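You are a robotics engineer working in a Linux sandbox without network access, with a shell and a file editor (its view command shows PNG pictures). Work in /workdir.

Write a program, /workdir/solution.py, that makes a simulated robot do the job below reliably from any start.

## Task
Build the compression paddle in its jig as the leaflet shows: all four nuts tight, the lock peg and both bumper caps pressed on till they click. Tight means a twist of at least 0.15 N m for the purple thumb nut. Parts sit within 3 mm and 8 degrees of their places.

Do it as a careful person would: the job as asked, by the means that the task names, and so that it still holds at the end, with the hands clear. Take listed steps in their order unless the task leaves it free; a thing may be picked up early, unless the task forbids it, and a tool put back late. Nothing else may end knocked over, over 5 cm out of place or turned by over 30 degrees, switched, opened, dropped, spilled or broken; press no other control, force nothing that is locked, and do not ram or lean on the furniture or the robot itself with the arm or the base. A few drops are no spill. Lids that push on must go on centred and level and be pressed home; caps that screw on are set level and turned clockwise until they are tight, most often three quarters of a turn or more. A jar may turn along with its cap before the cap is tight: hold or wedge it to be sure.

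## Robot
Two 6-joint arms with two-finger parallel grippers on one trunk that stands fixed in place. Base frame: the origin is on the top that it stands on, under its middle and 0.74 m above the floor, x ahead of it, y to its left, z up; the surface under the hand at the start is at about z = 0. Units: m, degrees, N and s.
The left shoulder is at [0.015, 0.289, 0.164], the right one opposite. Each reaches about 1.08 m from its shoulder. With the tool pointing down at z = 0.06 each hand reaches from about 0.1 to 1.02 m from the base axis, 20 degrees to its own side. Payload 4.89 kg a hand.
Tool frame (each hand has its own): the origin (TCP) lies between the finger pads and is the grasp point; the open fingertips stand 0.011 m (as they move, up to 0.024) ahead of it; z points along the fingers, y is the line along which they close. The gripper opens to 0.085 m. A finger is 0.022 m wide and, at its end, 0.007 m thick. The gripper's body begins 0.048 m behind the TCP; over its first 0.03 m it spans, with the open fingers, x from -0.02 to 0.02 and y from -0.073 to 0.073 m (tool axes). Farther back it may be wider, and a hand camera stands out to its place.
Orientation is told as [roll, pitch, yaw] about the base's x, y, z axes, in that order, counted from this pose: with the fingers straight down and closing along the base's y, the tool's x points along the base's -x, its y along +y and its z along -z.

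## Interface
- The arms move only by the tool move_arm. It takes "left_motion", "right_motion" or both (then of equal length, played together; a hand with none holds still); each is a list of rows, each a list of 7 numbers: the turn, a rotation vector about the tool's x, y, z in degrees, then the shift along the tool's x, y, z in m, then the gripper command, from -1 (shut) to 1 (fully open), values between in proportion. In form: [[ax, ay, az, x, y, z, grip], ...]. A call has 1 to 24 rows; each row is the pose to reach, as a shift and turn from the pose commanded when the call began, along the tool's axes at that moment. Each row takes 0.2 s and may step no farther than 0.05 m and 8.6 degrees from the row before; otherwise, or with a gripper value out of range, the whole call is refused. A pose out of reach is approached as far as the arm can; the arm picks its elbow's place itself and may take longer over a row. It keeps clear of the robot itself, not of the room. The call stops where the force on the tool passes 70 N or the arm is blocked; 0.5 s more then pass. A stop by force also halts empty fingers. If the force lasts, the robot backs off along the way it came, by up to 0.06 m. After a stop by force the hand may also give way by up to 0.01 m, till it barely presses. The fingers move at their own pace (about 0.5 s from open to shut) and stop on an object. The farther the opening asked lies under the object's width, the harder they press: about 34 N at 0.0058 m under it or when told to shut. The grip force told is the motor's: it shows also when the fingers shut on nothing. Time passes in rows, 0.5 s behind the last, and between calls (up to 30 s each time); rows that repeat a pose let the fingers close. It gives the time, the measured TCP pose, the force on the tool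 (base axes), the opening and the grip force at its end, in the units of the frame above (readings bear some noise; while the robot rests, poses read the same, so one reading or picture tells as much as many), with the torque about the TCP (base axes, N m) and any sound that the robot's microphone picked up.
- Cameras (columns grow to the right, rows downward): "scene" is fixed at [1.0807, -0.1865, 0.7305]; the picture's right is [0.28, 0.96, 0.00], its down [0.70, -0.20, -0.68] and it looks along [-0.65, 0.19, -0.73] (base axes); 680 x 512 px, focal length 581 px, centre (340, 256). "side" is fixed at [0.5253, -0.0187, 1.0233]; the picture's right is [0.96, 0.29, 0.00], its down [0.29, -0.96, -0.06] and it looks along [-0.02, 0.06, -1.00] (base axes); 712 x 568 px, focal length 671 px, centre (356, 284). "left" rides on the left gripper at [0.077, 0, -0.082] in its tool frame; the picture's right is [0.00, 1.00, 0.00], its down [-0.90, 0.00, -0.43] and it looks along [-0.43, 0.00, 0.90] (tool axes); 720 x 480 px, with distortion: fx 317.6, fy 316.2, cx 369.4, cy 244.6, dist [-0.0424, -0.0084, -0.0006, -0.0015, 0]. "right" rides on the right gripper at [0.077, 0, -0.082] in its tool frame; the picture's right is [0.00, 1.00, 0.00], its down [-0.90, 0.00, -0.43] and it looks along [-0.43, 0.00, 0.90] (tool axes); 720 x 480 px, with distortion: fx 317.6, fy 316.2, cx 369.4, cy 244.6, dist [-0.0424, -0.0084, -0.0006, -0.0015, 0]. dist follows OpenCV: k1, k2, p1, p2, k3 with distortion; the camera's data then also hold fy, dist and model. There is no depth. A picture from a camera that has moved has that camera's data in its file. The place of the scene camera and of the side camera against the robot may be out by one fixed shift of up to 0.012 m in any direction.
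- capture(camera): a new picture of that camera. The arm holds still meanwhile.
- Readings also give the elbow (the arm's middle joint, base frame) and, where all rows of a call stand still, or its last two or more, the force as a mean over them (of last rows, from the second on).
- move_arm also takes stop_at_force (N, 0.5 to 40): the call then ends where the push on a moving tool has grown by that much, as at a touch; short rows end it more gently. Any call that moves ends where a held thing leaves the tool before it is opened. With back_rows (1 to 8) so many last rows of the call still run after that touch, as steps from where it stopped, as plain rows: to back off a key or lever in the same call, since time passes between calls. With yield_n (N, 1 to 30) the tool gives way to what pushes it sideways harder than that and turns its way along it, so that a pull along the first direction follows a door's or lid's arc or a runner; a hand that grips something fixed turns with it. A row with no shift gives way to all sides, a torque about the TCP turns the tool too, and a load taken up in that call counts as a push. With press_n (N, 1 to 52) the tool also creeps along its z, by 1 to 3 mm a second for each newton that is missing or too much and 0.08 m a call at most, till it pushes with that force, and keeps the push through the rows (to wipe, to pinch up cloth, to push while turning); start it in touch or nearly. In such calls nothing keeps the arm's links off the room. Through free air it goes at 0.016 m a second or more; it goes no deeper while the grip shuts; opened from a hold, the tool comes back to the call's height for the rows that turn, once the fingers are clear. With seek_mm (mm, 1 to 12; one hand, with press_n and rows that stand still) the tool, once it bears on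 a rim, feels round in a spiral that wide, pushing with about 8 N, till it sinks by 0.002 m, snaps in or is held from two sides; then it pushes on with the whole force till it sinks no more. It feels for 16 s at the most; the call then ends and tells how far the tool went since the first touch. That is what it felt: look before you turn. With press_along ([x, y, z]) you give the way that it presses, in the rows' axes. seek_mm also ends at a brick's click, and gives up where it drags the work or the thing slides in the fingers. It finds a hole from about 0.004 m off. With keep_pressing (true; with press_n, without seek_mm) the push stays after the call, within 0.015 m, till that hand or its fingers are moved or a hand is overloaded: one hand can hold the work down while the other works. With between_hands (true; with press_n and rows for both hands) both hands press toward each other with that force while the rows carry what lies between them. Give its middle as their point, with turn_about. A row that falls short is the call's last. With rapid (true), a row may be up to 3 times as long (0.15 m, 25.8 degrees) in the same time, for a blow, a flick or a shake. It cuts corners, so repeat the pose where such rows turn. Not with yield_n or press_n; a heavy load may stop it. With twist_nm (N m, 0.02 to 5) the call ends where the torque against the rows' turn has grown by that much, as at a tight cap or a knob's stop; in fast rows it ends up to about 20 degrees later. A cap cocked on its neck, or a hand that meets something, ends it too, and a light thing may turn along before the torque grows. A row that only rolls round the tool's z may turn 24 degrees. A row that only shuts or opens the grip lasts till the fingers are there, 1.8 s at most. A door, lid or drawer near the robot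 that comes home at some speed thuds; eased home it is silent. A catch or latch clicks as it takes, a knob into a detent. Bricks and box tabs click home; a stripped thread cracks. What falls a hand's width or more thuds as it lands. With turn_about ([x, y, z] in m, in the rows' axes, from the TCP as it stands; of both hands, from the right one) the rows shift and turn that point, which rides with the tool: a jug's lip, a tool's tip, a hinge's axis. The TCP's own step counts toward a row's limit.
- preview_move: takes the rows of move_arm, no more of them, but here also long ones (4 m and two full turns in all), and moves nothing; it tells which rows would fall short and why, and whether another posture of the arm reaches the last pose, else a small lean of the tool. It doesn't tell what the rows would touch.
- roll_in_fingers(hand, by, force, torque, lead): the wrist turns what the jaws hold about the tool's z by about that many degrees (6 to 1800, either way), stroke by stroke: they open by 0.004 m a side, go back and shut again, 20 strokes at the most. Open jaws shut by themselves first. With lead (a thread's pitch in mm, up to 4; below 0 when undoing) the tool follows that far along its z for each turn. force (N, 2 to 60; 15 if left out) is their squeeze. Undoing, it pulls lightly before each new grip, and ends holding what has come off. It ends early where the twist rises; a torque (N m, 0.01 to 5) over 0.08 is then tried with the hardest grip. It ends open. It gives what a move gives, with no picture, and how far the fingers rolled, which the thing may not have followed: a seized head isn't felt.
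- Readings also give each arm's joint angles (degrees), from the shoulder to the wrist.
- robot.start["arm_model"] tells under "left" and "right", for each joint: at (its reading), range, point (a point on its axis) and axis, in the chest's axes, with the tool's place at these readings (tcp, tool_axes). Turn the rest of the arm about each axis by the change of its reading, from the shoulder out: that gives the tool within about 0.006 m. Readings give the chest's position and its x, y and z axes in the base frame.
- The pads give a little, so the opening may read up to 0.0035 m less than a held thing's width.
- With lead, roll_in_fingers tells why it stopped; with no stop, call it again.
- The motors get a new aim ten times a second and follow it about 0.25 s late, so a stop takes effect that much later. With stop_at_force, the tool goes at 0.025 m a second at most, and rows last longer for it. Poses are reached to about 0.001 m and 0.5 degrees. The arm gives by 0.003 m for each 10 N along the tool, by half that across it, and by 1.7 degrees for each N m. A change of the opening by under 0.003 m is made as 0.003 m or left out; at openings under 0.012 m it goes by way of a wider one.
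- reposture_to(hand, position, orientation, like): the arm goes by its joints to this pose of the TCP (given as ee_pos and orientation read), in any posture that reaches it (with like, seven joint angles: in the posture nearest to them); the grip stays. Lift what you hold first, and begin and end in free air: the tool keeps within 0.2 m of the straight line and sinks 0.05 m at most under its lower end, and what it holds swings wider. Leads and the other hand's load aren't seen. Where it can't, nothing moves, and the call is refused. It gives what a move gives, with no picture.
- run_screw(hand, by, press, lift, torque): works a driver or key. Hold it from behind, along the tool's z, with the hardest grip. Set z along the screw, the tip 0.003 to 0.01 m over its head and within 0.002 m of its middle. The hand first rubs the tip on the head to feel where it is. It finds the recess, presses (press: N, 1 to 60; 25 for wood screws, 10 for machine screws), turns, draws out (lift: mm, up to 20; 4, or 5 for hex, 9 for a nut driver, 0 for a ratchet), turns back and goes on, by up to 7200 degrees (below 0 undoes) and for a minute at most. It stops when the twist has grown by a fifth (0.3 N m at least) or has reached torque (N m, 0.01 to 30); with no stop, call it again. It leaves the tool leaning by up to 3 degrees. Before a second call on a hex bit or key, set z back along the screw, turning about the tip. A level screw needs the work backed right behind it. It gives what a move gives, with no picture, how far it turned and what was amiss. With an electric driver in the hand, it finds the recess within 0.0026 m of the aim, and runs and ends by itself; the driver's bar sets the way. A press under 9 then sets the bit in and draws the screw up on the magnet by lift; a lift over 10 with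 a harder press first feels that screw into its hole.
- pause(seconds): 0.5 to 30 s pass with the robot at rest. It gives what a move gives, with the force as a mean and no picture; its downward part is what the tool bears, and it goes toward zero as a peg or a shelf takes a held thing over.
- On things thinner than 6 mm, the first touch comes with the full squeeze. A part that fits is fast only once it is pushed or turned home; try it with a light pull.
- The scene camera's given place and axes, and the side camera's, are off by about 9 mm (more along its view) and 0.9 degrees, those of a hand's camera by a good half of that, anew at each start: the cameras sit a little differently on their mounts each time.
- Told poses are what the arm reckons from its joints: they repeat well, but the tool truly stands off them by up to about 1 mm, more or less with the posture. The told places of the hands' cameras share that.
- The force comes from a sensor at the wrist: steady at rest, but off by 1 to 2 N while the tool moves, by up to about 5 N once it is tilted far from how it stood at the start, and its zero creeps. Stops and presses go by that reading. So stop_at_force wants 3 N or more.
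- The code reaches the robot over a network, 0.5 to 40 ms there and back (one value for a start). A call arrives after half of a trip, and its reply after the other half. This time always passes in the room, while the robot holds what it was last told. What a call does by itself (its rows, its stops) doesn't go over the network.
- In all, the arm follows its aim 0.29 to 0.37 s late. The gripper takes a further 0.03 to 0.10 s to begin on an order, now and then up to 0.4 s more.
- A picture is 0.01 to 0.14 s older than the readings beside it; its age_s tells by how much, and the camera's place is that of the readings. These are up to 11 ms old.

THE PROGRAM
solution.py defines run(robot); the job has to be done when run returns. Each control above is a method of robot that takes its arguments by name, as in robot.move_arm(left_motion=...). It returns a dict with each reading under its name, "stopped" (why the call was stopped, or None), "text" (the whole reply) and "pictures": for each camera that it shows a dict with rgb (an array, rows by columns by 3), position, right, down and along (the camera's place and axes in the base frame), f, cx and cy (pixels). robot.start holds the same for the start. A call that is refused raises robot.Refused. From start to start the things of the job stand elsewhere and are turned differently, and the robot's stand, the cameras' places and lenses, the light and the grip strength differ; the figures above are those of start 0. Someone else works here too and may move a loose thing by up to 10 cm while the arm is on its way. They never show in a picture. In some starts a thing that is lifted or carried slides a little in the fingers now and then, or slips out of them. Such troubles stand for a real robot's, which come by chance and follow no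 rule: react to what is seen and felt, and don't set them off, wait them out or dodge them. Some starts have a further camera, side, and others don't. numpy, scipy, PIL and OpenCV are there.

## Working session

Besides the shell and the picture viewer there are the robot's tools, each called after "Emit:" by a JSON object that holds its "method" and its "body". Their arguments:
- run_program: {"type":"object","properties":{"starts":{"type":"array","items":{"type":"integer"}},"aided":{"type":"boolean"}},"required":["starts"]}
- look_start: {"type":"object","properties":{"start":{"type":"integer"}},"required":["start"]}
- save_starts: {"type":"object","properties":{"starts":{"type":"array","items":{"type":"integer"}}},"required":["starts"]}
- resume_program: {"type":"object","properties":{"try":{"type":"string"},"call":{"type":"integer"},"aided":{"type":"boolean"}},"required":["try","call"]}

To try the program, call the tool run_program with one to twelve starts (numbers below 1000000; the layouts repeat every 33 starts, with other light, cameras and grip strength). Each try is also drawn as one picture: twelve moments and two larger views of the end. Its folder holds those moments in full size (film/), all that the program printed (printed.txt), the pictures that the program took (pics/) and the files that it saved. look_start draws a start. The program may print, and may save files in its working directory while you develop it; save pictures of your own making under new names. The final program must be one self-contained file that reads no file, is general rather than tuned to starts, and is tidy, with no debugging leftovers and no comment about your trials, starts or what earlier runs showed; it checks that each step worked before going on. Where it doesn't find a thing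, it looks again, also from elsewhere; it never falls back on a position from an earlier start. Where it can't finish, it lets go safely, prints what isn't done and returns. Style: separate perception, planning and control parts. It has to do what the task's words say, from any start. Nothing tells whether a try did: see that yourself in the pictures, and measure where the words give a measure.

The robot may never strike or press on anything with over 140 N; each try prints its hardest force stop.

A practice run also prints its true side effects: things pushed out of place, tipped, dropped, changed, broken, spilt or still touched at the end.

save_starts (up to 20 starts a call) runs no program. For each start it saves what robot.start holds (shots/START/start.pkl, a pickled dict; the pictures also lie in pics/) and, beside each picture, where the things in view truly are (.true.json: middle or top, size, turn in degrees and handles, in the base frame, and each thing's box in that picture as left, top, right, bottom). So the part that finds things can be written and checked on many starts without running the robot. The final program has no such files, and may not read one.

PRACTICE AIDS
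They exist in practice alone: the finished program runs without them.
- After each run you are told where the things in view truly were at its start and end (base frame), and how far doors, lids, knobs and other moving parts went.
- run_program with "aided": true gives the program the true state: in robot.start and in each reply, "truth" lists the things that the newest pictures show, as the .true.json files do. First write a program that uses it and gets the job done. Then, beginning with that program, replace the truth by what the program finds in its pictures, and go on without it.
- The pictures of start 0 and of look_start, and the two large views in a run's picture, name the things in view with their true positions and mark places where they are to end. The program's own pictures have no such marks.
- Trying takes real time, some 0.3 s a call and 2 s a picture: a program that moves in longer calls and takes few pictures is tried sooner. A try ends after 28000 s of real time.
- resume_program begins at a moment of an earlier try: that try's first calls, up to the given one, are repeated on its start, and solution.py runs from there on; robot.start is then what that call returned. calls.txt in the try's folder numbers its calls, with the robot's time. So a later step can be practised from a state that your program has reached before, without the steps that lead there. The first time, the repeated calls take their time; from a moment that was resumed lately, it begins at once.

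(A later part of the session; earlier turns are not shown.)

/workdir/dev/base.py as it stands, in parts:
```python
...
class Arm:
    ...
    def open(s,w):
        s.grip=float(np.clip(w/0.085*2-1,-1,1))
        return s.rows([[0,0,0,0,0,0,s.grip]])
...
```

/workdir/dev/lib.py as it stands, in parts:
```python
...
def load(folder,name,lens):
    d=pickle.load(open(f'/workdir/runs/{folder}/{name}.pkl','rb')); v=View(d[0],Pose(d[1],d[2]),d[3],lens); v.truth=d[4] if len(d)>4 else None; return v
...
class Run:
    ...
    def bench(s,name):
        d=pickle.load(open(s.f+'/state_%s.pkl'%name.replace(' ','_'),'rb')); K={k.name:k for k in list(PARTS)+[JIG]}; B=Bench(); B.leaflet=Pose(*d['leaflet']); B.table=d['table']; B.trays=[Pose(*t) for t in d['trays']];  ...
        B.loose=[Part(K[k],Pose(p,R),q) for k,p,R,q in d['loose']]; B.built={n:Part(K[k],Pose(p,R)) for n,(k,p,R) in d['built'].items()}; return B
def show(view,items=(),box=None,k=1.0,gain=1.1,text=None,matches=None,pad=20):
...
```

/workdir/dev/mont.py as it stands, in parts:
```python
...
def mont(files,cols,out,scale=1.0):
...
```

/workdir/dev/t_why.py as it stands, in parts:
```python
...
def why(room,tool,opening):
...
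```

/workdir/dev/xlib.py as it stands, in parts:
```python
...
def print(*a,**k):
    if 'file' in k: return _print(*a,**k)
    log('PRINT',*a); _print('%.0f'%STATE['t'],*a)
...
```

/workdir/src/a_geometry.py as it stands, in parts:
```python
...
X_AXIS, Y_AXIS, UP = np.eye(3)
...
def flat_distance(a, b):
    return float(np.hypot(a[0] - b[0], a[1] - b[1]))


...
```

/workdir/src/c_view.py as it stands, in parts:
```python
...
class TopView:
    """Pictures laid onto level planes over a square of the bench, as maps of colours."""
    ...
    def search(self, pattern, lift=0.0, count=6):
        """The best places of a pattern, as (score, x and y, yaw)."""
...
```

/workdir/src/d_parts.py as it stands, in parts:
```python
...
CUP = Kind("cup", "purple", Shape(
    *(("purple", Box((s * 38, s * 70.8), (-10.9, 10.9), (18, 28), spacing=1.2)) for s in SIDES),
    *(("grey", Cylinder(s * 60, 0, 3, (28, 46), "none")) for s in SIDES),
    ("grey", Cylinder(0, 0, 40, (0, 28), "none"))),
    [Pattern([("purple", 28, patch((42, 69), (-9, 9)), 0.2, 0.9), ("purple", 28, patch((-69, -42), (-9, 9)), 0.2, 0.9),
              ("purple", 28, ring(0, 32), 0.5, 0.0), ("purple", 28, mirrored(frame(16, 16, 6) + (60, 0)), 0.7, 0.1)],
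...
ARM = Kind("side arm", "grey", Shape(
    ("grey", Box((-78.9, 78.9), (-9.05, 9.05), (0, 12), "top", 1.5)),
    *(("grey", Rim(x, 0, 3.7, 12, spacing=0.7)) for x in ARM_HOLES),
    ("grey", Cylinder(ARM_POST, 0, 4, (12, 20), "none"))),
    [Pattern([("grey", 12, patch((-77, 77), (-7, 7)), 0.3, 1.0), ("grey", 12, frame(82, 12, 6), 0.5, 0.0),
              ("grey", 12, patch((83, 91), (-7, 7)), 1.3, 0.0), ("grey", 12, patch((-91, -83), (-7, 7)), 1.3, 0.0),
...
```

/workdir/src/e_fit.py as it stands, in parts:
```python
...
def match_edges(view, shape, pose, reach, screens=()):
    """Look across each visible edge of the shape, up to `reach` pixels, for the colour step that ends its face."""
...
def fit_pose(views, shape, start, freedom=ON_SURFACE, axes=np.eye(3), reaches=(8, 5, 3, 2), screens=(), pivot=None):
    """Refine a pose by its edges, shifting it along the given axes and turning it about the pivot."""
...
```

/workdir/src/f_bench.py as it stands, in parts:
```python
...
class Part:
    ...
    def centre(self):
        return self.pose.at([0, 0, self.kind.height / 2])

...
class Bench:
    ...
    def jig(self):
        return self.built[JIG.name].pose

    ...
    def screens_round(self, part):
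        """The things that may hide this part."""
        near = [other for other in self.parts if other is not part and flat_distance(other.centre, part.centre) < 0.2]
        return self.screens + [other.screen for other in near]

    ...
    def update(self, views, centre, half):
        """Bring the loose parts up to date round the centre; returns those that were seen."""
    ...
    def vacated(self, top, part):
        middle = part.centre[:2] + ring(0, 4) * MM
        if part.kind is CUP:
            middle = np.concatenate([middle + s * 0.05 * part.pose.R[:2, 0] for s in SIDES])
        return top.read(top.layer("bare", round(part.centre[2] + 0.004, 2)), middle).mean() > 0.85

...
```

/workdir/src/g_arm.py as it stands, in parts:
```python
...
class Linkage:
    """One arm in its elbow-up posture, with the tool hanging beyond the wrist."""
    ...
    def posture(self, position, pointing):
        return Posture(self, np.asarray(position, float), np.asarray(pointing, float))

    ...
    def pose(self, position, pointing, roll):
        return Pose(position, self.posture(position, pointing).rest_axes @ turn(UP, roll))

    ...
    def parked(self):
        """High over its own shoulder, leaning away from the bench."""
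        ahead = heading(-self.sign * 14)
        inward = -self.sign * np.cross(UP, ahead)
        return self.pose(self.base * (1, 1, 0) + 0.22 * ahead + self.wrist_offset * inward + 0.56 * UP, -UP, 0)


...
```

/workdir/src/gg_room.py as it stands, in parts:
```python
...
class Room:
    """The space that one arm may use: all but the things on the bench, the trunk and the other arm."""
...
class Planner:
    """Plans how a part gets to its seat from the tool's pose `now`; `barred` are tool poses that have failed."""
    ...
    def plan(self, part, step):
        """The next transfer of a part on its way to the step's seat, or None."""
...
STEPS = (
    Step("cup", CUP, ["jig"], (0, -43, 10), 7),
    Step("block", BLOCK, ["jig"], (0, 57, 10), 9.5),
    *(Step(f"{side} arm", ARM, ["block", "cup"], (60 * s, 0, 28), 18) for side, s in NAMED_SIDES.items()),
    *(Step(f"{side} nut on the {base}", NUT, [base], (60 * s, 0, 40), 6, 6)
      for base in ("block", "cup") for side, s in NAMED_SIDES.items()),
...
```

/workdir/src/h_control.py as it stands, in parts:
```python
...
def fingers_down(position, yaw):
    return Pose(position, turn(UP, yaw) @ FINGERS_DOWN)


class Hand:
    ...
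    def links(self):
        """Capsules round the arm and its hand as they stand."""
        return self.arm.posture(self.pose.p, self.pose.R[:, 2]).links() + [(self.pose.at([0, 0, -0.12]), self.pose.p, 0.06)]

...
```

```bash
cd /workdir/dev; cat > t1.py <<'E'
from t_why import *
R=Run('013_start5')
last=None
for n,d in enumerate(R.S):
    for t in d['truth']:
        if 'leaf' in t['name'] and t['centre']!=last: last=t['centre']; print(n,d['t'],d['who'],last,t['yaw'])
def setup(f,name):
    R=Run(f); B=R.bench(name); s=int(f.split('start')[1]); st=pickle.load(open(f'/workdir/shots/{s%33}/start.pkl','rb')); arm,other=Linkage(st,'left'),Linkage(st,'right'); P=other.parked(); OL=other.posture(P.p,P.R[:,2]).links()
    return R,B,arm,OL
for f in ('013_start0','013_start5'):
    R,B,arm,OL=setup(f,'right arm'); part=[p for p in B.loose if p.kind is ARM][0]; print(f,[(p.kind.name[:4],np.round(p.centre[:2]*1000)) for p in B.loose if flat_distance(p.centre,part.centre)<.15])
    room=Room(arm,B,OL,part); pl=Planner(room,arm.pose(B.jig.p+UP*.14,-UP,0),[]); step=STEPS[3]
    print(pl.plan(part,step))
    for fl in (0,180): print(why(room,fingers_down(part.centre+UP*.02,part.pose.yaw+fl),.03))
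    n=[i for i,d in enumerate(R.S) if 'close_in' in d['who']][-1]; v=R[n]
    seen=B.update([v],part.centre,.12); print([(p.kind.name[:4],np.round(p.centre[:2]*1000),round(p.quality,2)) for p in B.loose if flat_distance(p.centre,part.centre)<.15])
R,B,arm,OL=setup('013_start1','cup'); cup=[p for p in B.loose if p.kind is CUP][0]; print([(i,d['who'][6:]) for i,d in enumerate(R.S)][12:20])
ims=[]
for n in (12,13):
    v=R[n]; top=TopView([v],cup.centre,.12,.0015,B.screens); fs=top.search(CUP.patterns[0],.002,10); print(fs,B.vacated(top,cup))
    fit=fit_pose([v],CUP.shape,cup.pose,reaches=(4,3,2),screens=B.screens_round(cup)); print(fit.share,fit.agreeing,(fit.pose.p-cup.pose.p)*1000)
    ims.append(show(v,[cup.screen],'auto',500,matches=match_edges(v,CUP.shape,fit.pose,2)))
mont(ims,2,'m.png')
E
python3 t1.py
```

```text
1 15.8 prepare/survey [0.192, -0.254, 0.133] 132.0
013_start0 [('side', array([ 566., -139.])), ('side', array([ 585., -157.])), ('side', array([ 618., -191.])), ('yell', array([ 680., -129.])), ('red ', array([623.,  -4.])), ('cap', array([679., -83.]))]
None
5.5 box5 vs [  32.75 -211.29    8.  ] r0.0 roll 7
posture roll -173 bend 74
[('cap', array([678., -83.]), 0.75), ('side', array([ 584., -157.]), 0.95), ('side', array([ 566., -139.]), 0.44), ('side', array([ 618., -191.]), 0.14), ('yell', array([ 680., -129.]), 0.8), ('red ', array([623.,  -4.]), 0.66)]
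013_start5 [('yell', array([ 610., -188.])), ('side', array([ 519., -177.])), ('side', array([ 541., -201.])), ('side', array([ 529., -189.]))]
None
5.7 box2 vs [-194.13  -22.45    8.  ] r0.0 roll 6
posture roll -174 bend 75
[('side', array([ 541., -201.]), 0.95), ('yell', array([ 610., -188.]), 0.79), ('side', array([ 519., -177.]), 0.43), ('side', array([ 529., -189.]), 0.13)]
[(12, 'close_in/look_at'), (13, 'close_in/look_round/look_at'), (14, 'close_in/look_round/look_at'), (15, 'close_in/look_at'), (16, 'close_in/look_round/look_at'), (17, 'close_in/look_round/look_at'), (18, 'close_in/look_at'), (19, 'close_in/look_round/look_at')]
[(0.2579374611377716, array([0.11, 0.06]), 135.0)] False
0.4409090909090909 97 [-0.04  0.34 -0.  ]
[(0.7027650475502014, array([0.11, 0.06]), 135.0)] False
0.706140350877193 161 [ 0.02  0.39 -0.  ]
```

View /workdir/dev/m.png

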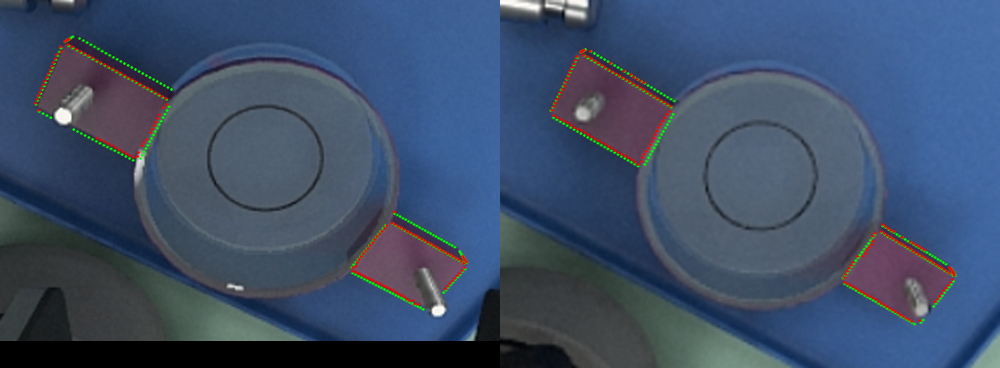

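```bash
cd /workdir && wc -l src/*.py dev/*.py && ls runs | tail -20
```

```text
    14 src/0_head.py
    81 src/a_geometry.py
   182 src/b_shapes.py
    55 src/bb_colour.py
   156 src/c_view.py
   127 src/d_parts.py
   128 src/e_fit.py
   246 src/f_bench.py
   104 src/g_arm.py
   336 src/gg_room.py
    97 src/h_control.py
   296 src/i_job.py
    42 dev/base.py
    26 dev/cam.py
    13 dev/colstat.py
   107 dev/dims.py
    17 dev/e1.py
    37 dev/e2.py
    43 dev/e3.py
    34 dev/e4.py
    21 dev/e5.py
    65 dev/e6.py
    14 dev/e7.py
    32 dev/e8.py
    60 dev/lib.py
    12 dev/mont.py
     0 dev/none.py
    13 dev/ortho.py
    30 dev/reach.py
    19 dev/reach2.py
    23 dev/t1.py
    24 dev/t_detect.py
     7 dev/t_peg.py
    44 dev/t_plan.py
    18 dev/t_survey.py
    23 dev/t_trunk.py
    15 dev/t_trunk2.py
    23 dev/t_why.py
    15 dev/t_why2.py
    20 dev/tab.py
    60 dev/xlib.py
  2679 total
003_start0
004_start0
005_start0
006_start0
007_start0
008_start0
009_start0
010_start0
011_start1
011_start13
011_start18
011_start5
012_start0
012_start1
012_start5
013_start0
013_start1
013_start4
013_start5
```

```bash
cd /workdir && cat src/0_head.py src/a_geometry.py src/b_shapes.py src/bb_colour.py src/c_view.py
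```

```text
"""Builds the compression paddle in its jig, in the order of the leaflet.

Perception finds things in the hand cameras' pictures and keeps a model of the bench. Planning chooses grasps and
routes that keep the whole arm clear of that model. Control moves one hand. The job ties them together and checks
each step before it goes on.
"""
from functools import cached_property, lru_cache
from itertools import islice, product

import cv2
import numpy as np
from scipy import ndimage
from scipy.spatial import cKDTree
from scipy.spatial.transform import Rotation

# ---------------------------------------------------------------------------
# Geometry
# ---------------------------------------------------------------------------
MM = 0.001
X_AXIS, Y_AXIS, UP = np.eye(3)
FINGERS_DOWN = np.diag([-1.0, 1.0, -1.0])
SIDES = (-1, 1)


def unit(v):
    v = np.asarray(v, float)
    return v / np.linalg.norm(v, axis=-1, keepdims=True)


def wrap(degrees):
    return (degrees + 180.0) % 360.0 - 180.0


def heading(degrees):
    return np.array([np.cos(np.radians(degrees)), np.sin(np.radians(degrees)), 0.0])


def bearing(v):
    return float(np.degrees(np.arctan2(v[1], v[0])))


def turn(axis, degrees):
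    return Rotation.from_rotvec(np.asarray(axis, float) * np.radians(degrees)).as_matrix()


def flat_distance(a, b):
    return float(np.hypot(a[0] - b[0], a[1] - b[1]))


class Pose:
    """A rigid placement: axes R (columns) and origin p."""

    def __init__(self, p=(0, 0, 0), R=None):
        self.p = np.array(p, float)
        self.R = np.eye(3) if R is None else np.array(R, float)

    @staticmethod
    def level(p, yaw=0.0):
        return Pose(p, turn(UP, yaw))

    def __matmul__(self, other):
        return Pose(self.at(other.p), self.R @ other.R)

    def at(self, points):
        return np.asarray(points, float) @ self.R.T + self.p

    def local(self, points):
        return (np.asarray(points, float) - self.p) @ self.R

    def inverse(self):
        return Pose(-self.p @ self.R, self.R.T)

    def shifted(self, shift):
        return Pose(self.p + shift, self.R)

    def raised(self, height):
        return self.shifted(UP * height)

    def at_height(self, z):
        return Pose([self.p[0], self.p[1], z], self.R)

    def nudged(self, step):
        """Shift by step[:3] and turn by step[3:] (radians) about the origin, in the outer axes."""
        return Pose(self.p + step[:3], Rotation.from_rotvec(step[3:]).as_matrix() @ self.R)

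    def angle_to(self, other):
        return float(np.degrees(Rotation.from_matrix(self.R.T @ other.R).magnitude()))

    @property
    def yaw(self):
        return bearing(self.R[:, 0])

    @property
    def tilt(self):
        return float(np.degrees(np.arccos(np.clip(self.R[2, 2], -1, 1))))


# ---------------------------------------------------------------------------
# Shapes: solids with sampled edges, to be matched against pictures
# ---------------------------------------------------------------------------
class Edges:
    """Points on edges, with the edge's direction, the two faces that meet there, and the way out of face A."""
    FIELDS = ("point", "along", "face_a", "face_b", "out")

    def __init__(self, point, along, face_a, face_b, out):
        self.point = np.atleast_2d(np.asarray(point, float))
        self.along, self.face_a, self.face_b, self.out = (
            np.broadcast_to(v, self.point.shape) for v in (along, face_a, face_b, out))

    @staticmethod
    def join(items):
        return Edges(*(np.concatenate([getattr(e, f) for e in items]) for f in Edges.FIELDS))

    def __getitem__(self, chosen):
        return Edges(*(getattr(self, f)[chosen] for f in Edges.FIELDS))


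def spaced(length, spacing):
    count = max(2, int(length / spacing + 0.37))
    return (np.arange(count) + 0.5) / count


def straight_edge(a, b, face_a, face_b, spacing, trim):
    a, b = np.asarray(a, float), np.asarray(b, float)
    length = np.linalg.norm(b - a)
    trim = min(trim, 0.3 * length)
    s = trim + spaced(length - 2 * trim, spacing) * (length - 2 * trim)
    return Edges(a + np.outer(s, unit(b - a)), unit(b - a), face_a, face_b, face_b)


def round_edge(x, y, z, radius, face_z, spacing, bore=False):
    angle = 2 * np.pi * spaced(2 * np.pi * radius, spacing)
    radial = np.c_[np.cos(angle), np.sin(angle), 0 * angle]
    side = -radial if bore else radial
    return Edges(radial * radius + [x, y, z], np.cross(UP, radial), UP * face_z, side, side)


def slab_span(origin, direction, low, high):
    with np.errstate(divide="ignore", invalid="ignore"):
        a, b = (low - origin) / direction, (high - origin) / direction
    return np.minimum(a, b), np.maximum(a, b)


class Box:
    """Sizes in mm. `edges` is "top" (round the top face), "skyline" (those of them on the outline), "all" or "none"."""

    def __init__(self, x, y, z, edges="all", spacing=2.0, trim=1.0):
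        self.low, self.high = (np.array(v, float) * MM for v in zip(sorted(x), sorted(y), sorted(z)))
        self.mode, self.spacing, self.trim = edges, spacing * MM, trim * MM

    def edges(self, eye):
        if self.mode == "none":
            return []
        (x0, y0, z0), (x1, y1, z1) = self.low, self.high
        corners = [(x0, y0), (x1, y0), (x1, y1), (x0, y1)]
        sides = [-Y_AXIS, X_AXIS, Y_AXIS, -X_AXIS]
        found = []
        for i, (a, b) in enumerate(zip(corners, corners[1:] + corners[:1])):
            if self.mode != "skyline" or sides[i] @ (eye - (*a, z1)) < 0:
                found.append(straight_edge((*a, z1), (*b, z1), UP, sides[i], self.spacing, self.trim))
            if self.mode == "all":
                found.append(straight_edge((*a, z0), (*b, z0), sides[i], -UP, self.spacing, self.trim))
                for one, two in ((sides[i], sides[i - 1]), (sides[i - 1], sides[i])):
                    if one @ (eye - (*a, z0)) > 0 >= two @ (eye - (*a, z0)):
                        found.append(straight_edge((*a, z0), (*a, z1), one, two, self.spacing, self.trim))
        return found

    def blocks(self, start, direction, margin):
        near, far = slab_span(start, direction, self.low - margin, self.high + margin)
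        return np.maximum(np.nanmax(near, axis=1), 0) < np.minimum(np.nanmin(far, axis=1), 1)

    def corners(self):
        return np.array(list(product(*zip(self.low, self.high))))

    def skin(self, spacing):
        counts = np.ceil((self.high - self.low) / spacing).astype(int) + 1
        points = np.array(list(product(*map(np.linspace, self.low, self.high, counts))))
        return points[np.any((points == self.low) | (points == self.high), axis=1)]


class Cylinder:
    """Upright in its part's frame; sizes in mm. `edges` is "top", "sides", "all" or "none"."""

    def __init__(self, x, y, radius, z, edges="all", spacing=1.0):
        self.centre, self.radius, self.z = np.array([x, y]) * MM, radius * MM, np.array(z) * MM
        self.mode, self.spacing = edges, spacing * MM

    def edges(self, eye):
        found = []
        if self.mode in ("top", "all"):
            found.append(round_edge(*self.centre, self.z[1], self.radius, 1, self.spacing))
        if self.mode == "all":
            foot = round_edge(*self.centre, self.z[0], self.radius, -1, self.spacing)
            found.append(Edges(foot.point, foot.along, foot.face_b, foot.face_a, -UP))
        offset = eye[:2] - self.centre
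        reach = np.linalg.norm(offset)
        if self.mode in ("sides", "all") and reach > 1.5 * self.radius:
            for sign in (-1, 1):
                radial = heading(bearing(offset) + sign * np.degrees(np.arccos(self.radius / reach)))
                base = np.r_[self.centre, 0] + radial * self.radius
                line = straight_edge(base + UP * self.z[0], base + UP * self.z[1], unit(np.r_[offset, 0]), radial,
                                     self.spacing, 0.5 * MM)
                found.append(Edges(line.point, line.along, line.face_a, -line.face_a, radial))
        return found

    def blocks(self, start, direction, margin):
        o, d = start[:, :2] - self.centre, direction[:, :2]
        a = np.maximum((d * d).sum(1), 1e-12)
        b = (o * d).sum(1)
        square = b * b - a * ((o * o).sum(1) - (self.radius + margin) ** 2)
        root = np.sqrt(np.maximum(square, 0))
        near, far = slab_span(start[:, 2], direction[:, 2], self.z[0] - margin, self.z[1] + margin)
        near, far = np.maximum(near, (-b - root) / a), np.minimum(far, (-b + root) / a)
        return (square > 0) & (np.maximum(near, 0) < np.minimum(far, 1))

    def corners(self):
        return np.concatenate([round_edge(*self.centre, z, self.radius, 1, self.radius / 4).point for z in self.z])

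    def skin(self, spacing):
        heights = np.linspace(*self.z, int(np.ceil((self.z[1] - self.z[0]) / spacing)) + 1)
        rings = [(z, self.radius) for z in heights] + list(product(self.z, np.arange(0, self.radius, spacing)))
        return np.concatenate([round_edge(*self.centre, z, radius, 1, spacing).point for z, radius in rings])


class Rim:
    """A circle on an upward face: the mouth of a bore, or the outer edge of a ring. Sizes in mm."""

    def __init__(self, x, y, radius, z, bore=True, spacing=1.0):
        self.circle = round_edge(x * MM, y * MM, z * MM, radius * MM, 1, spacing * MM, bore)

    def edges(self, eye):
        return [self.circle]


class Shape:
    """A thing's solids and rims, each with the name of its colour."""

    def __init__(self, *pieces, spacing=4.0):
        self.pieces, self.spacing = pieces, spacing * MM
        self.solids = [piece for _, piece in pieces if not isinstance(piece, Rim)]

    @cached_property
    def skin(self):
        return np.concatenate([solid.skin(self.spacing) for solid in self.solids])

    @cached_property
    def corners(self):
        return np.concatenate([solid.corners() for solid in self.solids])

    @cached_property
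    def bounds(self):
        """The low and the high corners of the boxes round the solids."""
        corners = [solid.corners() for solid in self.solids]
        return np.array([c.min(0) for c in corners]), np.array([c.max(0) for c in corners])

    def hides(self, points, eye, margin=0.0, skip=None):
        hidden = np.zeros(len(points), bool)
        for solid in self.solids:
            if solid is not skip:
                hidden |= solid.blocks(points, eye - points, margin)
        return hidden

    def visible_edges(self, eye):
        """The edges seen from `eye` (in the part's frame), and the colour on the face A side of each point."""
        found, colours = [Edges(np.zeros((0, 3)), UP, UP, UP, UP)], []
        for colour, solid in self.pieces:
            items = solid.edges(eye)
            if not items:
                continue
            edges = Edges.join(items)
            sight = unit(eye - edges.point)
            edges = edges[(edges.face_a * sight).sum(1) > 0.08]
            start = edges.point + 0.8 * MM * unit(eye - edges.point)
            edges = edges[~self.hides(start, eye, 0.2 * MM, skip=solid)]
            found.append(edges)
            colours += [colour] * len(edges.point)
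        return Edges.join(found), np.array(colours)


# ---------------------------------------------------------------------------
# Perception: colours, balanced on the green table top
# ---------------------------------------------------------------------------
TABLE_RGB = np.array([125.0, 152.0, 138.0])
LUMA = np.array([0.299, 0.587, 0.114])
HUES = {  # middle hue, half width, least saturation
    "orange": (22, 11, 0.50),
    "red": (358, 12, 0.52),
    "yellow": (49, 12, 0.48),
    "teal": (176, 14, 0.42),
    "purple": (312, 36, 0.24),
    "blue": (216, 15, 0.33),
}


def ramp(value, zero, one):
    return np.clip((value - zero) / (one - zero), 0, 1)


def table_gain(pictures):
    """The factors for red, green and blue that give the table its standard colour."""
    pixels = np.concatenate([rgb[::6, ::6].reshape(-1, 3) for rgb in pictures]).astype(float)
    red, green, blue = pixels.T
    chosen = (green > 1.08 * red) & (green > blue) & (red > 0.62 * green) & (green > 50)
    return TABLE_RGB / np.median(pixels[chosen], axis=0) if chosen.sum() > 100 else np.ones(3)


def membership(colour, rgb):
    """How much, from 0 to 1, each pixel has the named colour."""
    hsv = cv2.cvtColor(np.ascontiguousarray(rgb, np.float32).reshape(1, -1, 3), cv2.COLOR_RGB2HSV)
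    hue, saturation, value = np.moveaxis(hsv.reshape(rgb.shape), -1, 0)
    if colour in HUES:
        middle, width, least = HUES[colour]
        return (ramp(np.abs(wrap(hue - middle)), width + 4, width - 2) * ramp(saturation, least - 0.08, least + 0.06)
                * ramp(value, 12, 24))
    green = ramp((rgb[..., 1] - 0.5 * (rgb[..., 0] + rgb[..., 2])) / (value + 10), 0.05, 0.10)
    if colour == "table":
        return green * ramp(saturation, 0.42, 0.32) * ramp(value, 35, 55)
    neutral = ramp(saturation, 0.34, 0.22) * (1 - green)
    if colour == "dark":
        return neutral * ramp(value, 135, 105)
    return neutral * ramp(value, 35, 60)


def edge_belief(colour, inner, outer):
    """How much the colours on both sides of a step look like the end of a face of this colour."""
    inside = membership(colour, inner)
    fall = (inner - outer) @ LUMA
    if colour == "dark":
        return inside * ramp(fall, -5, -25)
    if colour == "grey":
        return inside * np.maximum(ramp(fall, -2, 12), 0.4 * ramp(np.abs(fall), 4, 20))
    return inside * np.maximum(1 - membership("grey" if colour == "paper" else colour, outer), 0.35 * ramp(fall, 3, 12))


# ---------------------------------------------------------------------------
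# Perception: pictures of a hand camera
# ---------------------------------------------------------------------------
def fingertip_reach(opening):
    """How far the fingertips stand ahead of the tool's origin."""
    return float(np.interp(opening, [0.0, 0.02, 0.04, 0.06, 0.085], [0.024, 0.024, 0.0225, 0.0188, 0.011]))


def gripper(opening):
    """The gripper's body and fingers in the tool's frame."""
    gap, ahead = opening / MM / 2, fingertip_reach(opening) / MM
    boxes = [Box((-20, 20), (-58 - gap / 2.8, 58 + gap / 2.8), (-80, -48)), Box((-38, 38), (-42, 42), (-140, -74))]
    for side in SIDES:
        boxes += [Box((-11, 11), (side * gap, side * (gap + 7.5)), (ahead - 38, ahead)),
                  Box((-14, 14), (side * (gap + 4), side * (gap + 16)), (ahead - 40, ahead - 15)),
                  Box((-20, 20), (side * (gap - 1), side * (gap + 32)), (-56, ahead - 37))]
    return Shape(*(("black", box) for box in boxes))


class Lens:
    """A hand camera's place on its tool and its colour balance; both are measured during the job."""
    NOMINAL = Pose([0.077, 0, -0.082], np.c_[Y_AXIS, unit([-0.9026, 0, -0.4305]), unit([-0.4305, 0, 0.9026])])

    def __init__(self):
        self.mount, self.gain, self.calibrated = self.NOMINAL, np.ones(3), False


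class View:
    """One picture, with the pose of the tool and the opening of its fingers."""

    def __init__(self, picture, tool, opening, lens):
        self.raw, self.tool, self.opening, self.lens = picture["rgb"], tool, opening, lens
        self.focal = np.array([picture["f"], picture.get("fy", picture["f"])])
        self.centre = np.array([picture["cx"], picture["cy"]])
        self.dist = np.asarray(picture.get("dist", np.zeros(5)), float)

    @property
    def camera(self):
        return self.tool @ self.lens.mount

    def distort(self, x, y):
        k1, k2, p1, p2, k3 = self.dist
        r2 = np.minimum(x * x + y * y, 2.6)
        radial = 1 + r2 * (k1 + r2 * (k2 + r2 * k3))
        return (x * radial + 2 * p1 * x * y + p2 * (r2 + 2 * x * x),
                y * radial + 2 * p2 * x * y + p1 * (r2 + 2 * y * y))

    def project(self, points, camera=None):
        q = (camera or self.camera).local(points)
        depth = np.maximum(q[..., 2], 0.01)
        return np.stack(self.distort(q[..., 0] / depth, q[..., 1] / depth), -1) * self.focal + self.centre

    def ray(self, pixel):
        aim = (np.asarray(pixel, float) - self.centre) / self.focal
        xy = aim.copy()
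        for _ in range(12):
            xy += aim - self.distort(*xy)
        return self.camera.R @ np.r_[xy, 1]

    def shows(self, point, border=8):
        hidden = gripper(self.opening).hides(self.tool.local([point]), self.lens.mount.p, 2 * MM)[0]
        return bool(self.contains(self.project(point), border)) and not hidden

    def contains(self, pixels, border=3):
        height, width = self.raw.shape[:2]
        return np.all((pixels > border) & (pixels < np.array([width, height]) - 1 - border), -1)

    def sample(self, pixels):
        """The balanced colours at these pixels."""
        where = [pixels[..., 1], pixels[..., 0]]
        return np.stack([ndimage.map_coordinates(self.raw[..., c], where, float, order=1, mode="nearest")
                         for c in range(3)], -1) * self.lens.gain

    def silhouette(self, solids, pose):
        """The mask of the pixels that these solids cover."""
        mask = np.zeros(self.raw.shape[:2], np.uint8)
        for solid in solids:
            pixels = np.clip(self.project(pose.at(solid.corners())), -4000, 4000)
            cv2.fillConvexPoly(mask, cv2.convexHull(np.round(pixels * 16).astype(np.int32)), 1, cv2.LINE_8, 4)
        return mask

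    def open_area(self, screens=()):
        """The mask of the pixels that show neither the gripper nor one of the screens (shape, pose)."""
        covered = cv2.dilate(self.silhouette(gripper(self.opening).solids, self.tool), np.ones((7, 7), np.uint8))
        for shape, pose in screens:
            covered |= self.silhouette(shape.solids, pose)
        return 1 - covered


class TopView:
    """Pictures laid onto level planes over a square of the bench, as maps of colours."""

    def __init__(self, views, centre, half, cell, screens=()):
        self.views, self.cell, self.corner = views, cell, np.asarray(centre[:2]) - half
        steps = np.arange(int(2 * half / cell) + 1) * cell
        self.xy = np.stack(np.meshgrid(steps, steps), -1) + self.corner
        self.areas = [view.open_area(screens) for view in views]
        self.planes, self.layers = {}, {}

    def plane(self, z):
        """For each picture, the colours that it shows on the plane and how well it shows them."""
        if z not in self.planes:
            points = np.dstack([self.xy, np.full(self.xy.shape[:2], z)])
            self.planes[z] = []
            for view, area in zip(self.views, self.areas):
                pixels, sight = view.project(points).astype(np.float32), view.camera.p - points
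                smooth = cv2.GaussianBlur(view.raw, (0, 0), 0.6)
                weight = (cv2.remap(area, pixels, None, cv2.INTER_NEAREST)
                          * np.maximum(sight[..., 2], 0) ** 2 / (sight ** 2).sum(-1) ** 3)
                self.planes[z].append((cv2.remap(smooth, pixels, None, cv2.INTER_LINEAR), weight.astype(np.float32)))
        return self.planes[z]

    def seen(self, z):
        return (sum(weight for _, weight in self.plane(z)) > 0).astype(np.float32)

    def layer(self, colour, z):
        """How much each cell has the colour; "bare" is the table or a tray."""
        if colour == "bare":
            return self.layer("table", z) + self.layer("blue", z)
        if (colour, z) not in self.layers:
            total = sum(membership(colour, rgb * view.lens.gain.astype(np.float32)) * weight
                        for view, (rgb, weight) in zip(self.views, self.plane(z)))
            self.layers[colour, z] = total / (sum(weight for _, weight in self.plane(z)) + np.float32(1e-9))
        return self.layers[colour, z]

    def read(self, layer, points):
        cells = (np.atleast_2d(points)[:, :2] - self.corner) / self.cell
        return ndimage.map_coordinates(layer, [cells[:, 1], cells[:, 0]], order=1)

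    def mean_over(self, layer, offsets):
        """For each cell, the layer's mean over the points at these offsets from it."""
        cells = np.round(offsets / self.cell).astype(int)
        reach = np.abs(cells).max()
        kernel = np.zeros((2 * reach + 1, 2 * reach + 1), np.float32)
        np.add.at(kernel, (cells[:, 1] + reach, cells[:, 0] + reach), 1 / len(cells))
        return cv2.filter2D(layer, -1, kernel, borderType=cv2.BORDER_CONSTANT)

    def search(self, pattern, lift=0.0, count=6):
        """The best places of a pattern, as (score, x and y, yaw)."""
        best, best_yaw = np.zeros(self.xy.shape[:2], np.float32), np.zeros(self.xy.shape[:2])
        for yaw in pattern.yaws:
            score = 1.0
            for colour, z, points, zero, one in pattern.zones:
                mean = self.mean_over(self.layer(colour, z * MM + lift), points @ turn(UP, yaw)[:2, :2].T * MM)
                score = score * ramp(mean, zero, one)
            best_yaw[score > best] = yaw
            best = np.maximum(best, score)
        best, found = cv2.GaussianBlur(best, (0, 0), 0.7), []
        while len(found) < count and best.max() > pattern.least:
            cell = np.unravel_index(best.argmax(), best.shape)
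            found.append((float(best[cell]), self.xy[cell], float(best_yaw[cell])))
            offsets = (self.xy - self.xy[cell]) @ turn(UP, best_yaw[cell])[:2, :2]
            best[np.all(np.abs(offsets) < np.array(pattern.room) * MM, -1)] = 0
        return found
```

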